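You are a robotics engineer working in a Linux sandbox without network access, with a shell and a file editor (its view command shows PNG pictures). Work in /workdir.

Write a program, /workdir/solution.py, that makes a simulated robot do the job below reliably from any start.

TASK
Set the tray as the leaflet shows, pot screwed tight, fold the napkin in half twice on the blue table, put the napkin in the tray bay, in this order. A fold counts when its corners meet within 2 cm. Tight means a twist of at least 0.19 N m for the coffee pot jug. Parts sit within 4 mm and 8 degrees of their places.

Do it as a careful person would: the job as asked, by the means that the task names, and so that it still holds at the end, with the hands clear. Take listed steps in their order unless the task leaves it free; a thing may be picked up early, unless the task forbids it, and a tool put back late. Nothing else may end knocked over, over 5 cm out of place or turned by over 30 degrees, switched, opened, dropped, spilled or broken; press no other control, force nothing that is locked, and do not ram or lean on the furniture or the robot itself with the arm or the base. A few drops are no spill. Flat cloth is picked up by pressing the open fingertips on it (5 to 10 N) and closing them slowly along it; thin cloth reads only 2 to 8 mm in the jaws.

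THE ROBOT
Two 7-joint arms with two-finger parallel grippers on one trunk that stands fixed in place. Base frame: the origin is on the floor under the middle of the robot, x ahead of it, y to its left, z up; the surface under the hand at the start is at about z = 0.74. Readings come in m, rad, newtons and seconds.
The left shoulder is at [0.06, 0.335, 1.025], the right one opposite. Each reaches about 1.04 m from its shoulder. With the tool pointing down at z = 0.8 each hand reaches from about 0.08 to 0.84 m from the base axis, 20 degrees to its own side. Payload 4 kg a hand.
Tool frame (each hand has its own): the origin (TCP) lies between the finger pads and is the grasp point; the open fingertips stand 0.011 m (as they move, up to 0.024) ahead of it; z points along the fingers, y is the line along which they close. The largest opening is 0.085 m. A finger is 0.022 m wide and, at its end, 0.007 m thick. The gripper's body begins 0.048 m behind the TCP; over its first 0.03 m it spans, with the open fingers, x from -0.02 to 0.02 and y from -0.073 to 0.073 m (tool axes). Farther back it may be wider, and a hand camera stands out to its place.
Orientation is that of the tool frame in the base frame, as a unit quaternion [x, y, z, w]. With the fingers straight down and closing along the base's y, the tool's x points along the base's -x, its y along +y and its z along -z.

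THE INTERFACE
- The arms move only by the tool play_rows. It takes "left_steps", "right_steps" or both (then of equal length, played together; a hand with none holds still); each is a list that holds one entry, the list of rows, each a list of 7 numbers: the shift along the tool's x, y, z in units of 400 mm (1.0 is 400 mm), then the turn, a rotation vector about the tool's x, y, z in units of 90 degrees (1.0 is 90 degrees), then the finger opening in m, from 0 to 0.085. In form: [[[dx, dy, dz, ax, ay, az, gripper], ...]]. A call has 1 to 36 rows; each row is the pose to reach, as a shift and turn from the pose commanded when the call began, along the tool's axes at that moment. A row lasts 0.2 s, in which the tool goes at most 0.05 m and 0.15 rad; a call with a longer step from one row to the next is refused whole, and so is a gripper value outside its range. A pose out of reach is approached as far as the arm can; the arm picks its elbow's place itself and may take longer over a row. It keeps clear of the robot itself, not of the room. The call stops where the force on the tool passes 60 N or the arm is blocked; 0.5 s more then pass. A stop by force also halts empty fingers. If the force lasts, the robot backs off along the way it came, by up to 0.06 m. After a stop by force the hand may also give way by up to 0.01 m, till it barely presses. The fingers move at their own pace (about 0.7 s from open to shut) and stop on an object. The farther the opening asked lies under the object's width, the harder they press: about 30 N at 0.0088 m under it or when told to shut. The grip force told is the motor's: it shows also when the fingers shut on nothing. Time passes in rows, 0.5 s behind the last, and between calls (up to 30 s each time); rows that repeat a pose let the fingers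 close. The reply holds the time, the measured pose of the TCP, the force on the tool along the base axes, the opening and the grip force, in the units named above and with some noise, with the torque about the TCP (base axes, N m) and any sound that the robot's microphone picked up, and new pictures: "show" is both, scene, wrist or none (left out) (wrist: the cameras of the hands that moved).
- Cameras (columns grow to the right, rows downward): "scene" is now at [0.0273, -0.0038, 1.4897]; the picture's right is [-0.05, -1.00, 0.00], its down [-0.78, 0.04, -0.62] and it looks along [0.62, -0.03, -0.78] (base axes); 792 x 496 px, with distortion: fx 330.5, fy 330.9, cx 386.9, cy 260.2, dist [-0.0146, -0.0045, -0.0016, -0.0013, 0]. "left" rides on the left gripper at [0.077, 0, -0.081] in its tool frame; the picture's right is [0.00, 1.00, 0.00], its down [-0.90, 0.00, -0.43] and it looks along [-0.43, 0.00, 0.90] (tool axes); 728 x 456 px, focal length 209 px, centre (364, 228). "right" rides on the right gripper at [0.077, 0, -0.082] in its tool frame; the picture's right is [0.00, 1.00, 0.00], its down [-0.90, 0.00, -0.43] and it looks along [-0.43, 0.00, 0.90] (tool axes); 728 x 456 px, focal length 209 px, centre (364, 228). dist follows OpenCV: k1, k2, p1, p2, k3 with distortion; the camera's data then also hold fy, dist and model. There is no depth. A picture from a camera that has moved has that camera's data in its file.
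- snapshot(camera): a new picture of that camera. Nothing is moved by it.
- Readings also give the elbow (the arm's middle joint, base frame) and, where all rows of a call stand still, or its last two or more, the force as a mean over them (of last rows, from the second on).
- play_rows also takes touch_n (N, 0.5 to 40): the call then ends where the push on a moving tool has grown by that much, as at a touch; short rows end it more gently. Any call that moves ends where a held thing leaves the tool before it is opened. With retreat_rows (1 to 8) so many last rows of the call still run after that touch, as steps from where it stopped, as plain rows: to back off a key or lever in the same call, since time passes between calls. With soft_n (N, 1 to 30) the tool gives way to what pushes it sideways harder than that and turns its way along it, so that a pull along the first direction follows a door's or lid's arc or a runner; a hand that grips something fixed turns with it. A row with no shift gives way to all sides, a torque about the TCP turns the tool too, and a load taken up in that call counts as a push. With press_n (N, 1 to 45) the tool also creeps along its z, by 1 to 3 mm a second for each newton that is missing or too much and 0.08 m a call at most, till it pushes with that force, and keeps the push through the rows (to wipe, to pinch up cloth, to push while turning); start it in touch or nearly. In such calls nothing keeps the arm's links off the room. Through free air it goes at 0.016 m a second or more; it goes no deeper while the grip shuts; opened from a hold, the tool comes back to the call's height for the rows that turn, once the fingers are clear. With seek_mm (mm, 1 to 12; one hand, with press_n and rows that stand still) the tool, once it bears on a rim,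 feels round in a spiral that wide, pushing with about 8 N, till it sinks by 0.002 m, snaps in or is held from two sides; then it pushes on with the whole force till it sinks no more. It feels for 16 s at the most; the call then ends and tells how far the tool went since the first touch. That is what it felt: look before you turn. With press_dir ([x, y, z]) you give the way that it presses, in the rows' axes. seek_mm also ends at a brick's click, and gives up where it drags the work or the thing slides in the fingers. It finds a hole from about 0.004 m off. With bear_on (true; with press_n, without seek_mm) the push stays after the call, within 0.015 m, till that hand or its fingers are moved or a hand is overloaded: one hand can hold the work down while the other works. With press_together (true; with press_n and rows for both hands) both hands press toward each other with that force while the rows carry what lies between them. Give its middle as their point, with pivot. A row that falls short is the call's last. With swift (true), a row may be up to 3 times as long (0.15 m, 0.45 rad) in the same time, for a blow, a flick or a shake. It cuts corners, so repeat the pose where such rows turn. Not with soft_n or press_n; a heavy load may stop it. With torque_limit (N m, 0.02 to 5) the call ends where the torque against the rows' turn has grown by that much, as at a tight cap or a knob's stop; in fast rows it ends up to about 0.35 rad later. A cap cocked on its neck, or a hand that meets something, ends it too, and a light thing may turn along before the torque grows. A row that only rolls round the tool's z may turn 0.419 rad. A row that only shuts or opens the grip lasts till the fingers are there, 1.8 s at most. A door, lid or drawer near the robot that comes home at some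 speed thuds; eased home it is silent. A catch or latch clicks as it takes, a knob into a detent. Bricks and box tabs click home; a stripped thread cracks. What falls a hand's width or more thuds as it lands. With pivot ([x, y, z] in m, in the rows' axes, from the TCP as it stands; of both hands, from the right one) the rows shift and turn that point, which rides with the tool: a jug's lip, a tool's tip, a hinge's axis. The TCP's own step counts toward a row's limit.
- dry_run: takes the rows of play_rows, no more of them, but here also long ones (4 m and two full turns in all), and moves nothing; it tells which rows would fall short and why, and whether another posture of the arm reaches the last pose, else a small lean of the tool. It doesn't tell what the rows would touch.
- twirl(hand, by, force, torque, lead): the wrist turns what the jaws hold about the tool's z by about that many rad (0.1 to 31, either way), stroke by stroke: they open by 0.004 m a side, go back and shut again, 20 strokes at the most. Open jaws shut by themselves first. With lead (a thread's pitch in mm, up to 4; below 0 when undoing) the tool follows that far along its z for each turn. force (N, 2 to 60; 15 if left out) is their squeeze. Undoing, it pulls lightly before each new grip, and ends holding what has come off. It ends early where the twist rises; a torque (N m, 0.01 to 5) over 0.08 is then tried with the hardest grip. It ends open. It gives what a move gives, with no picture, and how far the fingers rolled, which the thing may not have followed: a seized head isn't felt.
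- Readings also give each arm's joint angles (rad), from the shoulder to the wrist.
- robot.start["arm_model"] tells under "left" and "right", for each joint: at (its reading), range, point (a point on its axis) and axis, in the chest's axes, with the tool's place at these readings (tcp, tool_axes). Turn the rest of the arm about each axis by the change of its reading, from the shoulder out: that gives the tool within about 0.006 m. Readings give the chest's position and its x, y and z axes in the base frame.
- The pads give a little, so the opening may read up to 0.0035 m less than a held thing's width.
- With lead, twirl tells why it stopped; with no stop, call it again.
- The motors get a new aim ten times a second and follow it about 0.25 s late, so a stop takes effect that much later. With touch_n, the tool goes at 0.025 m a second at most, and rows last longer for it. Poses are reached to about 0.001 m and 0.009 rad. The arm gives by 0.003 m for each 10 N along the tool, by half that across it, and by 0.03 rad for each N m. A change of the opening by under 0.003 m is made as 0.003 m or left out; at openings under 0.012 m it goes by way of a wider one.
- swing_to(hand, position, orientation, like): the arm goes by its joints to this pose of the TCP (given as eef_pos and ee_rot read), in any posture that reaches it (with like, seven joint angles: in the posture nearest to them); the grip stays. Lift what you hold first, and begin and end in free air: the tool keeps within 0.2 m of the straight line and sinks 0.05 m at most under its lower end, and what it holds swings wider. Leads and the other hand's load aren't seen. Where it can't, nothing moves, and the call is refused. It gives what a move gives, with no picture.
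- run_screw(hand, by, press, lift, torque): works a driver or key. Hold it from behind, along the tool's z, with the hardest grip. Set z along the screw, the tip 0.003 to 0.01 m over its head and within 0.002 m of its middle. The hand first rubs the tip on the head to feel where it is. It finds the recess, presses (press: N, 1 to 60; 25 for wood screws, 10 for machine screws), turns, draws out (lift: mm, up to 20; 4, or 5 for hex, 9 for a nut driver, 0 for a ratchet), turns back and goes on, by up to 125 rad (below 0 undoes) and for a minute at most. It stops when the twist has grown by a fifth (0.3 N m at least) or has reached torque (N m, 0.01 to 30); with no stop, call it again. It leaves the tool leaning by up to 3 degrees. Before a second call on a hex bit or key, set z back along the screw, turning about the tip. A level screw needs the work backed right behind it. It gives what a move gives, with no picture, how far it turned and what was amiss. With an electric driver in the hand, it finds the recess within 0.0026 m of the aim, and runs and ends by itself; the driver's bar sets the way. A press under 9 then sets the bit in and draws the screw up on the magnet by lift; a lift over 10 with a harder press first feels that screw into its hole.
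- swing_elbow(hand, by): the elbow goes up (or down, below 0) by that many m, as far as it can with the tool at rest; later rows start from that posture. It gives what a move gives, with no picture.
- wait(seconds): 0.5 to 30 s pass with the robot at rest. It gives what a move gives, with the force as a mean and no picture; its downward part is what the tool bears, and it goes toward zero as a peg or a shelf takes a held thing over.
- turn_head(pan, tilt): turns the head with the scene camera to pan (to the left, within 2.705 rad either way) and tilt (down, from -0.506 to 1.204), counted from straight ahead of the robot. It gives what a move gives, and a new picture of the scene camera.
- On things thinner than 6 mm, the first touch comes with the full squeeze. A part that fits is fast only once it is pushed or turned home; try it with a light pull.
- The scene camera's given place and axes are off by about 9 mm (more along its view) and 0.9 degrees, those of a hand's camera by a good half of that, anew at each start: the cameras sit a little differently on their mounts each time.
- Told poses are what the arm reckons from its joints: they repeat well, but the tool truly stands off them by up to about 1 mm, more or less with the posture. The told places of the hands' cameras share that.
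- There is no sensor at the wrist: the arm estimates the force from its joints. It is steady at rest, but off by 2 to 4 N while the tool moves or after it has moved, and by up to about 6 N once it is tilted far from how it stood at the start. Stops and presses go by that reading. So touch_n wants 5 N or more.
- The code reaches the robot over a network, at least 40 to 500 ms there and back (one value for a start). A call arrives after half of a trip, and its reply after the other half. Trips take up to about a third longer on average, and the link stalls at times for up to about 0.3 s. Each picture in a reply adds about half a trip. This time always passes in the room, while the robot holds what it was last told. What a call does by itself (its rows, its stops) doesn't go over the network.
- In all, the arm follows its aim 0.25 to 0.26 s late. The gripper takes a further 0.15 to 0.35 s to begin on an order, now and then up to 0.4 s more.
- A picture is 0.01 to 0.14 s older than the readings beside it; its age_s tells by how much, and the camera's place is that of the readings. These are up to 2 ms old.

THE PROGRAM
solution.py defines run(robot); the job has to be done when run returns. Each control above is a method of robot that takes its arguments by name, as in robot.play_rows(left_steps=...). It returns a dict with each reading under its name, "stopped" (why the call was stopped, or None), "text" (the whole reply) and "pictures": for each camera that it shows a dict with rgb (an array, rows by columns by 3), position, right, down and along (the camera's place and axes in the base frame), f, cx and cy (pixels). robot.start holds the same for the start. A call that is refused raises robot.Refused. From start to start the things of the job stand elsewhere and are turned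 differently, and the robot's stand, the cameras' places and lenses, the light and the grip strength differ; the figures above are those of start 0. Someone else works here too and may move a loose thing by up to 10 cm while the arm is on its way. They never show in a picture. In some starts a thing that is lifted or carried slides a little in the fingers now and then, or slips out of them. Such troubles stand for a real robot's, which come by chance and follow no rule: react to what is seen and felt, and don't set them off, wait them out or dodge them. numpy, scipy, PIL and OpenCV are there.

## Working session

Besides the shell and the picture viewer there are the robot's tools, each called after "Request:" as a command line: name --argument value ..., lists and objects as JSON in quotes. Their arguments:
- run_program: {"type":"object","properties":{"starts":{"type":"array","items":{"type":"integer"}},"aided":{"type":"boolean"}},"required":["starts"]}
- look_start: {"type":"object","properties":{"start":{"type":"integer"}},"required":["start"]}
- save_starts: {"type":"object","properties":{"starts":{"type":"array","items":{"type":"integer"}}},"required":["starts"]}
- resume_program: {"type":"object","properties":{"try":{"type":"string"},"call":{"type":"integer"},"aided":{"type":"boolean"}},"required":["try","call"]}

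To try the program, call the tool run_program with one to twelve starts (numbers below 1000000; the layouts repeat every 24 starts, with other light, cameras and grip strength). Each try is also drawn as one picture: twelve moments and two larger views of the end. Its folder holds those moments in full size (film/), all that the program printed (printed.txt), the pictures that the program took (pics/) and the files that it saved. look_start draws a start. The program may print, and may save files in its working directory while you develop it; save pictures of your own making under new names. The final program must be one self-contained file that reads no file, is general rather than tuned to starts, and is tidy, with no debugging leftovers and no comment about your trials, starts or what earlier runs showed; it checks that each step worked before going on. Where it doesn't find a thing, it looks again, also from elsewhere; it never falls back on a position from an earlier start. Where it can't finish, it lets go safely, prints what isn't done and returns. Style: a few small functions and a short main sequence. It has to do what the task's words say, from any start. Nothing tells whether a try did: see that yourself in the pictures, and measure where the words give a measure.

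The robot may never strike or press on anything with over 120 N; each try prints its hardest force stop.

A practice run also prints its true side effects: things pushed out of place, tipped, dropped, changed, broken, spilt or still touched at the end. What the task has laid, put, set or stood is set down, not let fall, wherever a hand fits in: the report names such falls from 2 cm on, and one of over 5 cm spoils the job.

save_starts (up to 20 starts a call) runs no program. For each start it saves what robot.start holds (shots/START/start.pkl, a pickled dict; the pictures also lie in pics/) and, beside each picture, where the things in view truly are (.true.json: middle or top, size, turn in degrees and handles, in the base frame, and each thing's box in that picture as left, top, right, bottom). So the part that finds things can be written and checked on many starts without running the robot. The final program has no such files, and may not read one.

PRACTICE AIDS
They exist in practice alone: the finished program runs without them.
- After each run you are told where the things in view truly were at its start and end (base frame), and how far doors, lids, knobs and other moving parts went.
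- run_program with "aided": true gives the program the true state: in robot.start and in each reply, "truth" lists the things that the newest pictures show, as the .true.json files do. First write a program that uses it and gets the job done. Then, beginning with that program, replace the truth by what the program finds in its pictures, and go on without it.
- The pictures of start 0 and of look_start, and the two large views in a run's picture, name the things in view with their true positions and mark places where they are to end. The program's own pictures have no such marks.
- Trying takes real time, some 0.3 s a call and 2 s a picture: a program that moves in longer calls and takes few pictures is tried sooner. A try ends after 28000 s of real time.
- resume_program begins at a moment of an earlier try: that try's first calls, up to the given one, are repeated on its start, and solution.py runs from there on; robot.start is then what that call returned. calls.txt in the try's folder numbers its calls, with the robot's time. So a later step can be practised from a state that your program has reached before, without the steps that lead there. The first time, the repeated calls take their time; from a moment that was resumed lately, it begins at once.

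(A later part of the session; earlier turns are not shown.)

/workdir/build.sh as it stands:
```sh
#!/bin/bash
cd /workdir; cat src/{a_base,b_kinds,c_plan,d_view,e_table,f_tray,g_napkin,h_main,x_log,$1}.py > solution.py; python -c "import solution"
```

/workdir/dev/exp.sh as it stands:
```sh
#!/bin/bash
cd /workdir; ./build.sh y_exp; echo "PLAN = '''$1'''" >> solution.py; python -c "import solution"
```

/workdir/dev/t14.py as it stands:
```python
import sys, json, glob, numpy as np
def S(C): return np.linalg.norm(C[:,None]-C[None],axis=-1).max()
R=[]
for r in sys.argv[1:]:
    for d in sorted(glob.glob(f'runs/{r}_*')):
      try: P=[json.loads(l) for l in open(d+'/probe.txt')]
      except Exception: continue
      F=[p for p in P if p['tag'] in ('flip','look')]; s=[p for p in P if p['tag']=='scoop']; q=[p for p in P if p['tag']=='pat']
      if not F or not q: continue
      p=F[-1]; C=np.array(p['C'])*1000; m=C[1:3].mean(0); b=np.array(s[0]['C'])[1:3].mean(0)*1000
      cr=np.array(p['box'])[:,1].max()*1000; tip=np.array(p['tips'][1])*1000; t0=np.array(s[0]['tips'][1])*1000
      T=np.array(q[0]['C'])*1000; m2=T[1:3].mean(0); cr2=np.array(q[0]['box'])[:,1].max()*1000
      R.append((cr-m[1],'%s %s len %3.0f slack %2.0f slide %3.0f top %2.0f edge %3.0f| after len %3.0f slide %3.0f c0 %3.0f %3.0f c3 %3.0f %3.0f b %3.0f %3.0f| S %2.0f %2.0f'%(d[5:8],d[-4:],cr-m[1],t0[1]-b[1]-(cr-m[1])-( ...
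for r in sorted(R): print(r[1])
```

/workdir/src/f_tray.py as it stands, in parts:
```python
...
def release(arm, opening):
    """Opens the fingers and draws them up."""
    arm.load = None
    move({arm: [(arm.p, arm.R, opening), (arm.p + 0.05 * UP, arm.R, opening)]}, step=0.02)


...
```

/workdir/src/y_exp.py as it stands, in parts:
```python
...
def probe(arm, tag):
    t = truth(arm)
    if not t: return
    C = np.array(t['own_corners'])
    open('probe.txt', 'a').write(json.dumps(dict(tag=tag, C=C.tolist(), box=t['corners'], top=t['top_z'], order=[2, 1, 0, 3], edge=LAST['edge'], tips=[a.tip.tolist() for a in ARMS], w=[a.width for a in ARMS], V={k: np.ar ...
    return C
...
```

Request:
run_program --starts '[1203,1218,1210,1219,1205,1229,1227,1234,1243,1251,1253,1258]' --aided true

```text
start 1203: the program ran to its end; ended at 153 s after 64 calls; force stops 0; side effects: none; picture: runs/076_start1203/film.png
truly, at the start (base frame, m): coffee pot boiler middle [0.829, -0.126, 0.772], turned -115.0 degrees; coffee funnel middle [0.52, -0.388, 0.779], turned -96.0 degrees; filter gasket middle [0.512, -0.458, 0.762], turned -96.0 degrees; coffee pot lid middle [0.722, -0.093, 0.757], turned -93.0 degrees; demitasse middle [0.642, -0.683, 0.762], turned 11.0 degrees; demitasse middle [0.537, -0.553, 0.762], turned 161.0 degrees; blue sugar bowl middle [0.548, -0.074, 0.758], turned -85.0 degrees; sugar bowl lid middle [0.624, -0.128, 0.755], turned -107.0 degrees; coffee pot jug middle [0.529, -0.2, 0.775], turned 96.0 degrees; napkin middle [0.678, 0.186, 0.74], its own corners [[0.57, 0.38, 0.741], [0.487, 0.089, 0.741], [0.778, 0.0, 0.741], [0.86, 0.291, 0.742]], 100% lying open; blue table top [0.815, -0.15, 0.74], turned -90.0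 degrees; tray bay top [0.72, -0.482, 0.745], turned -90.0 degrees; funnel rest middle [0.516, -0.423, 0.759], turned -96.0 degrees; coffee tray middle [0.72, -0.4, 0.75], turned -90.0 degrees
truly, at the end (base frame, m): coffee pot boiler middle [0.829, -0.126, 0.772], turned -115.0 degrees; coffee funnel middle [0.52, -0.388, 0.779], turned -96.0 degrees; filter gasket middle [0.512, -0.458, 0.762], turned -96.0 degrees; coffee pot lid middle [0.722, -0.093, 0.757], turned -93.0 degrees; demitasse middle [0.642, -0.683, 0.762], turned 11.0 degrees; demitasse middle [0.537, -0.553, 0.762], turned 161.0 degrees; blue sugar bowl middle [0.548, -0.074, 0.758], turned -85.0 degrees; sugar bowl lid middle [0.624, -0.128, 0.755], turned -107.0 degrees; coffee pot jug middle [0.529, -0.2, 0.775], turned 96.0 degrees; napkin middle [0.719, -0.5, 0.753], its own corners [[0.643, -0.559, 0.748], [0.644, -0.566, 0.747], [0.648, -0.563, 0.747], [0.652, -0.558, 0.754]], 24% lying open; blue table top [0.815, -0.15, 0.74], turned -90.0 degrees; tray bay top [0.72, -0.482, 0.745], turned -90.0 degrees; coffee tray middle [0.72, -0.4, 0.75], turned -90.0 degrees; funnel rest middle [0.516, -0.423, 0.759], turned -96.0 degrees; coffee tray leaflet middle [0.999, -0.43, 0.873], turned -102.0 degrees

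start 1218: the program ran to its end; ended at 163 s after 71 calls; force stops 0; side effects: none; picture: runs/076_start1218/film.png
truly, at the start (base frame, m): coffee pot boiler middle [0.805, -0.078, 0.772], turned -114.0 degrees; coffee funnel middle [0.531, -0.25, 0.779], turned -102.0 degrees; filter gasket middle [0.516, -0.319, 0.762], turned -102.0 degrees; coffee pot lid middle [0.7, -0.08, 0.757], turned -90.0 degrees; demitasse middle [0.554, -0.439, 0.762], turned 45.0 degrees; demitasse middle [0.651, -0.594, 0.762], turned 28.0 degrees; blue sugar bowl middle [0.525, -0.021, 0.758], turned -159.0 degrees; sugar bowl lid middle [0.624, -0.097, 0.755], turned -89.0 degrees; coffee pot jug middle [0.518, -0.13, 0.775], turned -11.0 degrees; napkin middle [0.686, 0.198, 0.74], its own corners [[0.523, 0.349, 0.741], [0.535, 0.047, 0.741], [0.839, 0.053, 0.741], [0.827, 0.355, 0.742]], 100% lying open; blue table top [0.815, -0.1, 0.74], turned -90.0 degrees; tray bay top [0.72, -0.432, 0.745], turned -90.0 degrees; funnel rest middle [0.524, -0.284, 0.759], turned -102.0 degrees; coffee tray middle [0.72, -0.35, 0.75], turned -90.0 degrees
truly, at the end (base frame, m): coffee pot boiler middle [0.805, -0.078, 0.772], turned -114.0 degrees; coffee funnel middle [0.531, -0.25, 0.779], turned -102.0 degrees; filter gasket middle [0.516, -0.319, 0.762], turned -102.0 degrees; coffee pot lid middle [0.7, -0.08, 0.757], turned -90.0 degrees; demitasse middle [0.554, -0.439, 0.762], turned 45.0 degrees; demitasse middle [0.651, -0.594, 0.762], turned 28.0 degrees; blue sugar bowl middle [0.525, -0.021, 0.758], turned -159.0 degrees; sugar bowl lid middle [0.624, -0.097, 0.755], turned -89.0 degrees; coffee pot jug middle [0.518, -0.13, 0.775],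 turned -11.0 degrees; napkin middle [0.712, -0.435, 0.756], its own corners [[0.639, -0.496, 0.748], [0.647, -0.512, 0.747], [0.654, -0.508, 0.747], [0.646, -0.499, 0.751]], 25% lying open; blue table top [0.815, -0.1, 0.74], turned -90.0 degrees; tray bay top [0.72, -0.432, 0.745], turned -90.0 degrees; coffee tray middle [0.72, -0.35, 0.75], turned -90.0 degrees; funnel rest middle [0.524, -0.284, 0.759], turned -102.0 degrees; coffee tray leaflet middle [1.01, -0.255, 0.873], turned -89.0 degrees

start 1210: the program ran to its end; ended at 161 s after 64 calls; force stops 0; side effects: none; picture: runs/076_start1210/film.png
truly, at the start (base frame, m): coffee pot boiler middle [0.891, -0.11, 0.772], turned -92.0 degrees; coffee funnel middle [0.482, -0.268, 0.779], turned -85.0 degrees; filter gasket middle [0.488, -0.338, 0.762], turned -85.0 degrees; coffee pot lid middle [0.698, -0.054, 0.757], turned -78.0 degrees; demitasse middle [0.488, -0.432, 0.762], turned -109.0 degrees; demitasse middle [0.472, -0.583, 0.762], turned 137.0 degrees; blue sugar bowl middle [0.481, -0.033, 0.758], turned -105.0 degrees; sugar bowl lid middle [0.615, -0.082, 0.755], turned -90.0 degrees; coffee pot jug middle [0.473, -0.139, 0.775], turned -22.0 degrees; napkin middle [0.696, 0.169, 0.74], its own corners [[0.542, 0.329, 0.741], [0.537, 0.027, 0.741], [0.84, 0.015, 0.741], [0.846, 0.317, 0.742]], 100% lying open; blue table top [0.765, -0.1, 0.74], turned -90.0 degrees; tray bay top [0.67, -0.432, 0.745], turned -90.0 degrees; funnel rest middle [0.485, -0.303, 0.759], turned -85.0 degrees; coffee tray middle [0.67, -0.35, 0.75], turned -90.0 degrees
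truly, at the end (base frame, m): coffee pot boiler middle [0.891, -0.11, 0.772], turned -92.0 degrees; coffee funnel middle [0.482, -0.268, 0.779], turned -85.0 degrees; filter gasket middle [0.488, -0.338, 0.762], turned -85.0 degrees; coffee pot lid middle [0.698, -0.054, 0.757], turned -78.0 degrees; demitasse middle [0.488, -0.432, 0.762], turned -109.0 degrees; demitasse middle [0.472, -0.583, 0.762], turned 137.0 degrees; blue sugar bowl middle [0.481, -0.033, 0.758], turned -105.0 degrees; sugar bowl lid middle [0.615, -0.082, 0.755], turned -90.0 degrees; coffee pot jug middle [0.473, -0.139, 0.775], turned -22.0 degrees; napkin middle [0.668, -0.435, 0.752], its own corners [[0.598, -0.498, 0.749], [0.603, -0.519, 0.749], [0.612, -0.514, 0.747], [0.61, -0.501, 0.751]], 26% lying open; blue table top [0.765, -0.1, 0.74], turned -90.0 degrees; tray bay top [0.67, -0.432, 0.745], turned -90.0 degrees; coffee tray middle [0.67, -0.35, 0.75], turned -90.0 degrees; funnel rest middle [0.485, -0.303, 0.759], turned -85.0 degrees; coffee tray leaflet middle [0.912, -0.403, 0.873], turned -88.0 degrees

start 1219: the program ran to its end; ended at 153 s after 64 calls; force stops 0; side effects: none; picture: runs/076_start1219/film.png
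truly, at the start (base frame, m): coffee pot boiler middle [0.836, -0.073, 0.772], turned -102.0 degrees; coffee funnel middle [0.496, -0.315, 0.779], turned -97.0 degrees; filter gasket middle [0.487, -0.384, 0.762], turned -97.0 degrees; coffee pot lid middle [0.714, -0.078, 0.757], turned -68.0 degrees; demitasse middle [0.477, -0.476, 0.762], turned 150.0 degrees; demitasse middle [0.616, -0.626, 0.762], turned 51.0 degrees; blue sugar bowl middle [0.471, -0.034, 0.758], turned -80.0 degrees; sugar bowl lid middle [0.579, -0.07, 0.755], turned -172.0 degrees; coffee pot jug middle [0.487, -0.141, 0.775], turned 89.0 degrees; napkin middle [0.606, 0.219, 0.74], its own corners [[0.447, 0.374, 0.741], [0.452, 0.071, 0.741], [0.755, 0.07, 0.741], [0.751, 0.372, 0.742]], 100% lying open; blue table top [0.765, -0.1, 0.74], turned -90.0 degrees; tray bay top [0.67, -0.432, 0.745], turned -90.0 degrees; funnel rest middle [0.491, -0.35, 0.759], turned -97.0 degrees; coffee tray middle [0.67, -0.35, 0.75], turned -90.0 degrees
truly, at the end (base frame, m): coffee pot boiler middle [0.836, -0.073, 0.772], turned -102.0 degrees; coffee funnel middle [0.496, -0.315, 0.779], turned -97.0 degrees; filter gasket middle [0.487, -0.384, 0.762], turned -97.0 degrees; coffee pot lid middle [0.714, -0.078, 0.757], turned -68.0 degrees; demitasse middle [0.477, -0.476, 0.762], turned 150.0 degrees; demitasse middle [0.616, -0.626, 0.762], turned 51.0 degrees; blue sugar bowl middle [0.471, -0.034, 0.758], turned -80.0 degrees; sugar bowl lid middle [0.579, -0.07, 0.755], turned -172.0 degrees; coffee pot jug middle [0.487, -0.141, 0.775], turned 89.0 degrees; napkin middle [0.671, -0.448, 0.751], its own corners [[0.596, -0.507, 0.749], [0.592, -0.512, 0.747], [0.598, -0.51, 0.747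], [0.602, -0.507, 0.752]], 26% lying open; blue table top [0.765, -0.1, 0.74], turned -90.0 degrees; tray bay top [0.67, -0.432, 0.745], turned -90.0 degrees; coffee tray middle [0.67, -0.35, 0.75], turned -90.0 degrees; funnel rest middle [0.491, -0.35, 0.759], turned -97.0 degrees

start 1205: the program ran to its end; ended at 145 s after 64 calls; force stops 0; side effects: none; picture: runs/076_start1205/film.png
truly, at the start (base frame, m): coffee pot boiler middle [0.7, -0.075, 0.772], turned -90.0 degrees; coffee funnel middle [0.425, -0.244, 0.779], turned -86.0 degrees; filter gasket middle [0.43, -0.314, 0.762], turned -86.0 degrees; coffee pot lid middle [0.603, -0.097, 0.757], turned -91.0 degrees; demitasse middle [0.455, -0.478, 0.762], turned -108.0 degrees; demitasse middle [0.472, -0.63, 0.762], turned 56.0 degrees; blue sugar bowl middle [0.847, -0.047, 0.758], turned 162.0 degrees; sugar bowl lid middle [0.548, -0.012, 0.755], turned -84.0 degrees; coffee pot jug middle [0.41, -0.106, 0.775], turned 100.0 degrees; napkin middle [0.571, 0.205, 0.74], its own corners [[0.374, 0.306, 0.741], [0.467, 0.019, 0.741], [0.758, 0.107, 0.741], [0.664, 0.394, 0.742]], 100% lying open; blue table top [0.715, -0.1, 0.74], turned -90.0 degrees; tray bay top [0.62, -0.432, 0.745], turned -90.0 degrees; coffee tray middle [0.62, -0.35, 0.75], turned -90.0 degrees; funnel rest middle [0.427, -0.279, 0.759], turned -86.0 degrees; coffee tray leaflet middle [0.889, -0.34, 0.873], turned -96.0 degrees
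truly, at the end (base frame, m): coffee pot boiler middle [0.7, -0.075, 0.772], turned -90.0 degrees; coffee funnel middle [0.425, -0.244, 0.779], turned -86.0 degrees; filter gasket middle [0.43, -0.314, 0.762], turned -86.0 degrees; coffee pot lid middle [0.603, -0.097, 0.757], turned -91.0 degrees; demitasse middle [0.455, -0.478, 0.762], turned -108.0 degrees; demitasse middle [0.472, -0.63, 0.762], turned 56.0 degrees; blue sugar bowl middle [0.847, -0.047, 0.758], turned 162.0 degrees; sugar bowl lid middle [0.548, -0.012, 0.755], turned -84.0 degrees; coffee pot jug middle [0.41, -0.106, 0.775], turned 100.0 degrees; napkin middle [0.613, -0.441, 0.753], its own corners [[0.54, -0.495, 0.748], [0.546, -0.516, 0.751], [0.555, -0.514, 0.747], [0.55, -0.503, 0.752]], 25% lying open; blue table top [0.715, -0.1, 0.74], turned -90.0 degrees; tray bay top [0.62, -0.432, 0.745], turned -90.0 degrees; coffee tray middle [0.62, -0.35, 0.75], turned -90.0 degrees; funnel rest middle [0.427, -0.279, 0.759], turned -86.0 degrees; coffee tray leaflet middle [0.889, -0.34, 0.873], turned -96.0 degrees

start 1229: the program ran to its end; ended at 154 s after 64 calls; force stops 0; side effects: none; picture: runs/076_start1229/film.png
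truly, at the start (base frame, m): coffee pot boiler middle [0.7, -0.075, 0.772], turned -90.0 degrees; coffee funnel middle [0.425, -0.244, 0.779], turned -86.0 degrees; filter gasket middle [0.43, -0.314, 0.762], turned -86.0 degrees; coffee pot lid middle [0.603, -0.097, 0.757], turned -91.0 degrees; demitasse middle [0.455, -0.478, 0.762], turned -108.0 degrees; demitasse middle [0.472, -0.629, 0.762], turned 56.0 degrees; blue sugar bowl middle [0.847, -0.047, 0.758], turned 162.0 degrees; sugar bowl lid middle [0.548, -0.012, 0.755], turned -84.0 degrees; coffee pot jug middle [0.41, -0.106, 0.775], turned 100.0 degrees; napkin middle [0.571, 0.205, 0.74], its own corners [[0.374, 0.306, 0.741], [0.467, 0.019, 0.741], [0.758, 0.108, 0.741], [0.664, 0.395, 0.742]], 100% lying open; blue table top [0.715, -0.1, 0.74], turned -90.0 degrees; tray bay top [0.62, -0.432, 0.745], turned -90.0 degrees; coffee tray middle [0.62, -0.35, 0.75], turned -90.0 degrees; funnel rest middle [0.427, -0.279, 0.759], turned -86.0 degrees; coffee tray leaflet middle [0.889, -0.34, 0.873], turned -96.0 degrees
truly, at the end (base frame, m): coffee pot boiler middle [0.7, -0.075, 0.772], turned -90.0 degrees; coffee funnel middle [0.425, -0.244, 0.779], turned -86.0 degrees; filter gasket middle [0.43, -0.314, 0.762], turned -86.0 degrees; coffee pot lid middle [0.603, -0.097, 0.757], turned -91.0 degrees; demitasse middle [0.455, -0.478, 0.762], turned -108.0 degrees; demitasse middle [0.472, -0.629, 0.762], turned 56.0 degrees; blue sugar bowl middle [0.847, -0.047, 0.758], turned 162.0 degrees; sugar bowl lid middle [0.548, -0.012, 0.755], turned -84.0 degrees; coffee pot jug middle [0.41, -0.106, 0.775], turned 100.0 degrees; napkin middle [0.62, -0.455, 0.753], its own corners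 [[0.54, -0.508, 0.748], [0.54, -0.515, 0.747], [0.546, -0.51, 0.747], [0.549, -0.512, 0.753]], 25% lying open; blue table top [0.715, -0.1, 0.74], turned -90.0 degrees; tray bay top [0.62, -0.432, 0.745], turned -90.0 degrees; coffee tray middle [0.62, -0.35, 0.75], turned -90.0 degrees; funnel rest middle [0.427, -0.279, 0.759], turned -86.0 degrees; coffee tray leaflet middle [0.889, -0.34, 0.873], turned -96.0 degrees

start 1227: the program ran to its end; ended at 149 s after 64 calls; force stops 0; side effects: none; picture: runs/076_start1227/film.png
truly, at the start (base frame, m): coffee pot boiler middle [0.829, -0.126, 0.772], turned -115.0 degrees; coffee funnel middle [0.52, -0.388, 0.779], turned -96.0 degrees; filter gasket middle [0.512, -0.458, 0.762], turned -96.0 degrees; coffee pot lid middle [0.722, -0.093, 0.757], turned -93.0 degrees; demitasse middle [0.642, -0.683, 0.762], turned 11.0 degrees; demitasse middle [0.537, -0.553, 0.762], turned 161.0 degrees; blue sugar bowl middle [0.548, -0.074, 0.758], turned -85.0 degrees; sugar bowl lid middle [0.624, -0.128, 0.755], turned -107.0 degrees; coffee pot jug middle [0.529, -0.2, 0.775], turned 96.0 degrees; napkin middle [0.678, 0.186, 0.74], its own corners [[0.57, 0.38, 0.741], [0.487, 0.089, 0.741], [0.778, 0.0, 0.741], [0.86, 0.291, 0.742]], 100% lying open; blue table top [0.815, -0.15, 0.74], turned -90.0 degrees; tray bay top [0.72, -0.482, 0.745], turned -90.0 degrees; funnel rest middle [0.516, -0.423, 0.759], turned -96.0 degrees; coffee tray middle [0.72, -0.4, 0.75], turned -90.0 degrees
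truly, at the end (base frame, m): coffee pot boiler middle [0.829, -0.126, 0.772], turned -115.0 degrees; coffee funnel middle [0.52, -0.388, 0.779], turned -96.0 degrees; filter gasket middle [0.512, -0.458, 0.762], turned -96.0 degrees; coffee pot lid middle [0.722, -0.093, 0.757], turned -93.0 degrees; demitasse middle [0.642, -0.683, 0.762], turned 11.0 degrees; demitasse middle [0.537, -0.553, 0.762], turned 161.0 degrees; blue sugar bowl middle [0.548, -0.074, 0.758], turned -85.0 degrees; sugar bowl lid middle [0.624, -0.128, 0.755], turned -107.0 degrees; coffee pot jug middle [0.529, -0.2, 0.775], turned 96.0 degrees; napkin middle [0.716, -0.5, 0.754], its own corners [[0.637, -0.555, 0.753], [0.641, -0.569, 0.747], [0.647, -0.568, 0.747], [0.649, -0.551, 0.758]], 24% lying open; blue table top [0.815, -0.15, 0.74], turned -90.0 degrees; tray bay top [0.72, -0.482, 0.745], turned -90.0 degrees; coffee tray middle [0.72, -0.4, 0.75], turned -90.0 degrees; funnel rest middle [0.516, -0.423, 0.759], turned -96.0 degrees; coffee tray leaflet middle [0.999, -0.43, 0.873], turned -102.0 degrees

start 1234: the program ran to its end; ended at 142 s after 64 calls; force stops 0; side effects: none; picture: runs/076_start1234/film.png
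truly, at the start (base frame, m): coffee pot boiler middle [0.891, -0.11, 0.772], turned -92.0 degrees; coffee funnel middle [0.482, -0.268, 0.779], turned -85.0 degrees; filter gasket middle [0.488, -0.338, 0.762], turned -85.0 degrees; coffee pot lid middle [0.698, -0.054, 0.757], turned -78.0 degrees; demitasse middle [0.488, -0.432, 0.762], turned -109.0 degrees; demitasse middle [0.472, -0.583, 0.762], turned 137.0 degrees; blue sugar bowl middle [0.481, -0.033, 0.758], turned -105.0 degrees; sugar bowl lid middle [0.615, -0.082, 0.755], turned -90.0 degrees; coffee pot jug middle [0.473, -0.139, 0.775], turned -22.0 degrees; napkin middle [0.696, 0.169, 0.74], its own corners [[0.542, 0.329, 0.741], [0.537, 0.027, 0.741], [0.84, 0.015, 0.741], [0.846, 0.317, 0.742]], 100% lying open; blue table top [0.765, -0.1, 0.74], turned -90.0 degrees; tray bay top [0.67, -0.432, 0.745], turned -90.0 degrees; coffee tray middle [0.67, -0.35, 0.75], turned -90.0 degrees; funnel rest middle [0.485, -0.303, 0.759], turned -85.0 degrees; coffee tray leaflet middle [0.912, -0.403, 0.873], turned -88.0 degrees
truly, at the end (base frame, m): coffee pot boiler middle [0.891, -0.11, 0.772], turned -92.0 degrees; coffee funnel middle [0.482, -0.268, 0.779], turned -85.0 degrees; filter gasket middle [0.488, -0.338, 0.762], turned -85.0 degrees; coffee pot lid middle [0.698, -0.054, 0.757], turned -78.0 degrees; demitasse middle [0.488, -0.432, 0.762], turned -109.0 degrees; demitasse middle [0.472, -0.583, 0.762], turned 137.0 degrees; blue sugar bowl middle [0.481, -0.033, 0.758], turned -105.0 degrees; sugar bowl lid middle [0.615, -0.082, 0.755], turned -90.0 degrees; coffee pot jug middle [0.473, -0.139, 0.775], turned -22.0 degrees; napkin middle [0.665, -0.444, 0.753], its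 own corners [[0.587, -0.496, 0.748], [0.597, -0.522, 0.747], [0.602, -0.515, 0.747], [0.597, -0.503, 0.751]], 25% lying open; blue table top [0.765, -0.1, 0.74], turned -90.0 degrees; tray bay top [0.67, -0.432, 0.745], turned -90.0 degrees; coffee tray middle [0.67, -0.35, 0.75], turned -90.0 degrees; funnel rest middle [0.485, -0.303, 0.759], turned -85.0 degrees; coffee tray leaflet middle [0.912, -0.403, 0.873], turned -88.0 degrees

start 1243: the program ran to its end; ended at 152 s after 64 calls; force stops 0; side effects: none; picture: runs/076_start1243/film.png
truly, at the start (base frame, m): coffee pot boiler middle [0.836, -0.073, 0.772], turned -102.0 degrees; coffee funnel middle [0.496, -0.315, 0.779], turned -97.0 degrees; filter gasket middle [0.487, -0.384, 0.762], turned -97.0 degrees; coffee pot lid middle [0.714, -0.078, 0.757], turned -68.0 degrees; demitasse middle [0.477, -0.476, 0.762], turned 150.0 degrees; demitasse middle [0.616, -0.626, 0.762], turned 51.0 degrees; blue sugar bowl middle [0.471, -0.034, 0.758], turned -80.0 degrees; sugar bowl lid middle [0.579, -0.07, 0.755], turned -172.0 degrees; coffee pot jug middle [0.487, -0.141, 0.775], turned 89.0 degrees; napkin middle [0.606, 0.219, 0.74], its own corners [[0.447, 0.374, 0.741], [0.452, 0.071, 0.741], [0.755, 0.07, 0.741], [0.751, 0.372, 0.742]], 100% lying open; blue table top [0.765, -0.1, 0.74], turned -90.0 degrees; tray bay top [0.67, -0.432, 0.745], turned -90.0 degrees; funnel rest middle [0.491, -0.35, 0.759], turned -97.0 degrees; coffee tray middle [0.67, -0.35, 0.75], turned -90.0 degrees
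truly, at the end (base frame, m): coffee pot boiler middle [0.836, -0.073, 0.772], turned -102.0 degrees; coffee funnel middle [0.496, -0.315, 0.779], turned -97.0 degrees; filter gasket middle [0.487, -0.384, 0.762], turned -97.0 degrees; coffee pot lid middle [0.714, -0.078, 0.757], turned -68.0 degrees; demitasse middle [0.477, -0.476, 0.762], turned 150.0 degrees; demitasse middle [0.616, -0.626, 0.762], turned 51.0 degrees; blue sugar bowl middle [0.471, -0.034, 0.758], turned -80.0 degrees; sugar bowl lid middle [0.579, -0.07, 0.755], turned -172.0 degrees; coffee pot jug middle [0.487, -0.141, 0.775], turned 89.0 degrees; napkin middle [0.662, -0.437, 0.751], its own corners [[0.589, -0.493, 0.749], [0.597, -0.521, 0.747], [0.605, -0.513, 0.747], [0.597, -0.494, 0.751]], 27% lying open; blue table top [0.765, -0.1, 0.74], turned -90.0 degrees; tray bay top [0.67, -0.432, 0.745], turned -90.0 degrees; coffee tray middle [0.67, -0.35, 0.75], turned -90.0 degrees; funnel rest middle [0.491, -0.35, 0.759], turned -97.0 degrees

start 1251: the program ran to its end; ended at 154 s after 64 calls; force stops 0; side effects: none; picture: runs/076_start1251/film.png
truly, at the start (base frame, m): coffee pot boiler middle [0.829, -0.126, 0.772], turned -115.0 degrees; coffee funnel middle [0.52, -0.388, 0.779], turned -96.0 degrees; filter gasket middle [0.512, -0.458, 0.762], turned -96.0 degrees; coffee pot lid middle [0.722, -0.093, 0.757], turned -93.0 degrees; demitasse middle [0.642, -0.683, 0.762], turned 11.0 degrees; demitasse middle [0.537, -0.553, 0.762], turned 161.0 degrees; blue sugar bowl middle [0.548, -0.074, 0.758], turned -85.0 degrees; sugar bowl lid middle [0.624, -0.128, 0.755], turned -107.0 degrees; coffee pot jug middle [0.529, -0.2, 0.775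], turned 96.0 degrees; napkin middle [0.678, 0.186, 0.74], its own corners [[0.57, 0.38, 0.741], [0.487, 0.089, 0.741], [0.778, 0.0, 0.741], [0.86, 0.291, 0.742]], 100% lying open; blue table top [0.815, -0.15, 0.74], turned -90.0 degrees; tray bay top [0.72, -0.482, 0.745], turned -90.0 degrees; funnel rest middle [0.516, -0.423, 0.759], turned -96.0 degrees; coffee tray middle [0.72, -0.4, 0.75], turned -90.0 degrees
truly, at the end (base frame, m): coffee pot boiler middle [0.829, -0.126, 0.772], turned -115.0 degrees; coffee funnel middle [0.52, -0.388, 0.779], turned -96.0 degrees; filter gasket middle [0.512, -0.458, 0.762], turned -96.0 degrees; coffee pot lid middle [0.722, -0.093, 0.757], turned -93.0 degrees; demitasse middle [0.642, -0.683, 0.762], turned 11.0 degrees; demitasse middle [0.537, -0.553, 0.762], turned 161.0 degrees; blue sugar bowl middle [0.548, -0.074, 0.758], turned -85.0 degrees; sugar bowl lid middle [0.624, -0.128, 0.755], turned -107.0 degrees; coffee pot jug middle [0.529, -0.2, 0.775], turned 96.0 degrees; napkin middle [0.712, -0.496, 0.754], its own corners [[0.644, -0.547, 0.748], [0.647, -0.569, 0.749], [0.653, -0.565, 0.749], [0.65, -0.558, 0.753]], 24% lying open; blue table top [0.815, -0.15, 0.74], turned -90.0 degrees; tray bay top [0.72, -0.482, 0.745], turned -90.0 degrees; coffee tray middle [0.72, -0.4, 0.75], turned -90.0 degrees; funnel rest middle [0.516, -0.423, 0.759], turned -96.0 degrees; coffee tray leaflet middle [0.999, -0.43, 0.873], turned -102.0 degrees

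start 1253: the program ran to its end; ended at 160 s after 64 calls; force stops 0; side effects: none; picture: runs/076_start1253/film.png
truly, at the start (base frame, m): coffee pot boiler middle [0.7, -0.075, 0.772], turned -90.0 degrees; coffee funnel middle [0.425, -0.244, 0.779], turned -86.0 degrees; filter gasket middle [0.43, -0.314, 0.762], turned -86.0 degrees; coffee pot lid middle [0.603, -0.097, 0.757], turned -91.0 degrees; demitasse middle [0.455, -0.478, 0.762], turned -108.0 degrees; demitasse middle [0.472, -0.63, 0.762], turned 56.0 degrees; blue sugar bowl middle [0.847, -0.047, 0.758], turned 162.0 degrees; sugar bowl lid middle [0.548, -0.012, 0.755], turned -84.0 degrees; coffee pot jug middle [0.41, -0.106, 0.775], turned 100.0 degrees; napkin middle [0.571, 0.205, 0.74], its own corners [[0.374, 0.306, 0.741], [0.467, 0.019, 0.741], [0.758, 0.107, 0.741], [0.664, 0.394, 0.742]], 100% lying open; blue table top [0.715, -0.1, 0.74], turned -90.0 degrees; tray bay top [0.62, -0.432, 0.745], turned -90.0 degrees; coffee tray middle [0.62, -0.35, 0.75], turned -90.0 degrees; funnel rest middle [0.427, -0.279, 0.759], turned -86.0 degrees; coffee tray leaflet middle [0.889, -0.34, 0.873], turned -96.0 degrees
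truly, at the end (base frame, m): coffee pot boiler middle [0.7, -0.075, 0.772], turned -90.0 degrees; coffee funnel middle [0.425, -0.244, 0.779], turned -86.0 degrees; filter gasket middle [0.43, -0.314, 0.762], turned -86.0 degrees; coffee pot lid middle [0.603, -0.097, 0.757], turned -91.0 degrees; demitasse middle [0.455, -0.478, 0.762], turned -108.0 degrees; demitasse middle [0.472, -0.63, 0.762], turned 56.0 degrees; blue sugar bowl middle [0.847, -0.047, 0.758], turned 162.0 degrees; sugar bowl lid middle [0.548, -0.012, 0.755], turned -84.0 degrees; coffee pot jug middle [0.41, -0.106, 0.775], turned 100.0 degrees; napkin middle [0.618, -0.446, 0.755], its own corners [[0.539, -0.501, 0.749], [0.545, -0.514, 0.747], [0.553, -0.513, 0.747], [0.556, -0.507, 0.752]], 25% lying open; blue table top [0.715, -0.1, 0.74], turned -90.0 degrees; tray bay top [0.62, -0.432, 0.745], turned -90.0 degrees; coffee tray middle [0.62, -0.35, 0.75], turned -90.0 degrees; funnel rest middle [0.427, -0.279, 0.759], turned -86.0 degrees; coffee tray leaflet middle [0.889, -0.34, 0.873], turned -96.0 degrees

start 1258: the program ran to its end; ended at 140 s after 64 calls; force stops 0; side effects: none; picture: runs/076_start1258/film.png
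truly, at the start (base frame, m): coffee pot boiler middle [0.891, -0.11, 0.772], turned -92.0 degrees; coffee funnel middle [0.482, -0.268, 0.779], turned -85.0 degrees; filter gasket middle [0.488, -0.338, 0.762], turned -85.0 degrees; coffee pot lid middle [0.698, -0.054, 0.757], turned -78.0 degrees; demitasse middle [0.488, -0.432, 0.762], turned -109.0 degrees; demitasse middle [0.472, -0.583, 0.762], turned 137.0 degrees; blue sugar bowl middle [0.481, -0.033, 0.758], turned -105.0 degrees; sugar bowl lid middle [0.615, -0.082, 0.755], turned -90.0 degrees; coffee pot jug middle [0.473, -0.139, 0.775], turned -22.0 degrees; napkin middle [0.696, 0.169, 0.74], its own corners [[0.542, 0.329, 0.741], [0.537, 0.027, 0.741], [0.84, 0.015, 0.741], [0.846, 0.317, 0.742]], 100% lying open; blue table top [0.765, -0.1, 0.74], turned -90.0 degrees; tray bay top [0.67, -0.432, 0.745], turned -90.0 degrees; funnel rest middle [0.485, -0.303, 0.759], turned -85.0 degrees; coffee tray middle [0.67, -0.35, 0.75], turned -90.0 degrees; coffee tray leaflet middle [0.912, -0.403, 0.873], turned -88.0 degrees
truly, at the end (base frame, m): coffee pot boiler middle [0.891, -0.11, 0.772], turned -92.0 degrees; coffee funnel middle [0.482, -0.268, 0.779], turned -85.0 degrees; filter gasket middle [0.488, -0.338, 0.762], turned -85.0 degrees; coffee pot lid middle [0.698, -0.054, 0.757], turned -78.0 degrees; demitasse middle [0.488, -0.432, 0.762], turned -109.0 degrees; demitasse middle [0.472, -0.583, 0.762], turned 137.0 degrees; blue sugar bowl middle [0.481, -0.033, 0.758], turned -105.0 degrees; sugar bowl lid middle [0.615, -0.082, 0.755], turned -90.0 degrees; coffee pot jug middle [0.473, -0.139, 0.775], turned -22.0 degrees; napkin middle [0.664, -0.442, 0.753], its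 own corners [[0.591, -0.5, 0.749], [0.595, -0.515, 0.748], [0.602, -0.51, 0.747], [0.599, -0.504, 0.751]], 25% lying open; blue table top [0.765, -0.1, 0.74], turned -90.0 degrees; tray bay top [0.67, -0.432, 0.745], turned -90.0 degrees; coffee tray middle [0.67, -0.35, 0.75], turned -90.0 degrees; funnel rest middle [0.485, -0.303, 0.759], turned -85.0 degrees; coffee tray leaflet middle [0.912, -0.403, 0.873], turned -88.0 degrees
```

```bash
cd /workdir && python dev/t14.py 076 && python - <<'EOF'
import json,glob,numpy as np
for d in sorted(glob.glob('runs/076_*')):
    P=[json.loads(l) for l in open(d+'/probe.txt')]
    b=np.array([p for p in P if p['tag']=='scoop'][0]['C'])[1:3].mean(0)*1000
    s=d[-4:]+' L%3.0f'%(P[0]['V']['L'][1]*1000)
    for p in P:
        if p['tag'].startswith('row'):
            C=np.array(p['C'])*1000; m=C[1:3].mean(0); s+=' | %s cr %3.0f sl %3.0f'%(p['tag'][3:],np.array(p['box'])[:,1].max()*1000-b[1],m[1]-b[1])
    p=[p for p in P if p['tag']=='flip'][0]; C=np.array(p['C'])*1000; m=C[1:3].mean(0)
    print(s,' held c0',(C[0]-m).round(),'c3',(C[3]-m).round())
EOF
```

```text
076 1251 len 142 slack 30 slide  -8 top 43 edge 454| after len 146 slide  -0 c0   1  20 c3   9  11 b  -4   0| S 22 22
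076 1229 len 143 slack 20 slide   2 top 42 edge 354| after len 143 slide   2 c0   0  12 c3  10   5 b  -4   4| S 18 11
076 1205 len 144 slack 32 slide -10 top 42 edge 354| after len 145 slide  -0 c0  -4  22 c3   2  12 b  -5   4| S 25 24
076 1219 len 144 slack 17 slide   2 top 40 edge 404| after len 144 slide   0 c0   1   8 c3   9   4 b  -4   3| S 13 12
076 1258 len 144 slack 31 slide -10 top 39 edge 404| after len 144 slide  -1 c0  -3  16 c3   3  16 b  -4   3| S 22 16
076 1203 len 146 slack 20 slide  -4 top 44 edge 454| after len 147 slide   0 c0  -2  16 c3   8  11 b  -3   4| S 20 13
076 1227 len 146 slack 19 slide  -2 top 46 edge 454| after len 148 slide   0 c0  -2  14 c3  10  18 b  -3   5| S 28 23
076 1234 len 146 slack 30 slide -14 top 42 edge 404| after len 148 slide  -1 c0  -4  26 c3   6  14 b  -3   1| S 27 28
076 1253 len 147 slack 21 slide  -8 top 33 edge 354| after len 148 slide   0 c0  -7  20 c3  10  11 b  -6   6| S 27 19
076 1218 len 148 slack 25 slide -14 top 44 edge 454| after len 150 slide  -0 c0  -8  18 c3   0  14 b  -5   3| S 22 19
076 1210 len 151 slack 14 slide  -9 top 43 edge 404| after len 153 slide  -1 c0  -3  24 c3   7  17 b  -4   2| S 27 22
076 1243 len 156 slack 16 slide -19 top 42 edge 404| after len 155 slide  -0 c0  -6  24 c3   4  21 b  -7   0| S 26 29
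1203 L -8 | 25 cr 196 sl   4 | 29 cr 174 sl   4 | 33 cr 152 sl   4 | 36 cr 142 sl  -4  held c0 [12. 24. 48.] c3 [18. 24. 40.]
1205 L  1 | 25 cr 192 sl  -2 | 29 cr 169 sl  -2 | 33 cr 145 sl  -2 | 36 cr 133 sl -10  held c0 [10. 32. 45.] c3 [15. 30. 37.]
1210 L -8 | 25 cr 194 sl   4 | 29 cr 172 sl   4 | 33 cr 153 sl   3 | 36 cr 142 sl  -9  held c0 [ 8. 30. 46.] c3 [14. 27. 38.]
1218 L  1 | 25 cr 199 sl  -2 | 29 cr 174 sl  -3 | 33 cr 145 sl  -4 | 36 cr 134 sl -14  held c0 [12. 29. 48.] c3 [18. 29. 40.]
1219 L -8 | 25 cr 186 sl   2 | 29 cr 172 sl   4 | 33 cr 152 sl   3 | 36 cr 145 sl   2  held c0 [11. 14. 43.] c3 [18. 12. 35.]
1227 L -8 | 25 cr 196 sl   5 | 29 cr 172 sl   5 | 33 cr 154 sl   4 | 36 cr 144 sl  -2  held c0 [18. 20. 48.] c3 [25. 22. 40.]
1229 L  1 | 25 cr 185 sl   4 | 29 cr 172 sl   4 | 33 cr 152 sl   4 | 36 cr 145 sl   2  held c0 [14. 18. 44.] c3 [18. 17. 36.]
1234 L  1 | 25 cr 198 sl   0 | 29 cr 172 sl   0 | 33 cr 146 sl  -1 | 36 cr 132 sl -14  held c0 [12. 34. 44.] c3 [17. 32. 36.]
1243 L -8 | 25 cr 198 sl  -4 | 29 cr 174 sl  -4 | 33 cr 150 sl  -8 | 36 cr 136 sl -19  held c0 [ 8. 34. 47.] c3 [14. 34. 39.]
1251 L -8 | 25 cr 188 sl   0 | 29 cr 168 sl   0 | 33 cr 150 sl  -0 | 36 cr 134 sl  -8  held c0 [12. 22. 46.] c3 [18. 22. 38.]
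1253 L -8 | 25 cr 196 sl   3 | 29 cr 176 sl   3 | 33 cr 150 sl   2 | 36 cr 140 sl  -8  held c0 [ 3. 23. 36.] c3 [11. 24. 28.]
1258 L  1 | 25 cr 186 sl  -0 | 29 cr 163 sl  -0 | 33 cr 145 sl  -0 | 36 cr 134 sl -10  held c0 [ 6. 26. 42.] c3 [12. 26. 34.]
```

```bash
cd /workdir
dev/exp.sh "T=[0,3,12,25,28,33,35,36]; V.update(bay=1, gone=(T,[0,.07,.24,.45,.62,.944,.98,1]), rise=(T,[0,.04,.073,.087,.087,.018,.009,0]), R=[.004,-.002,.015], L=[.001,.004,.016])"
```

```text
(no output)
```

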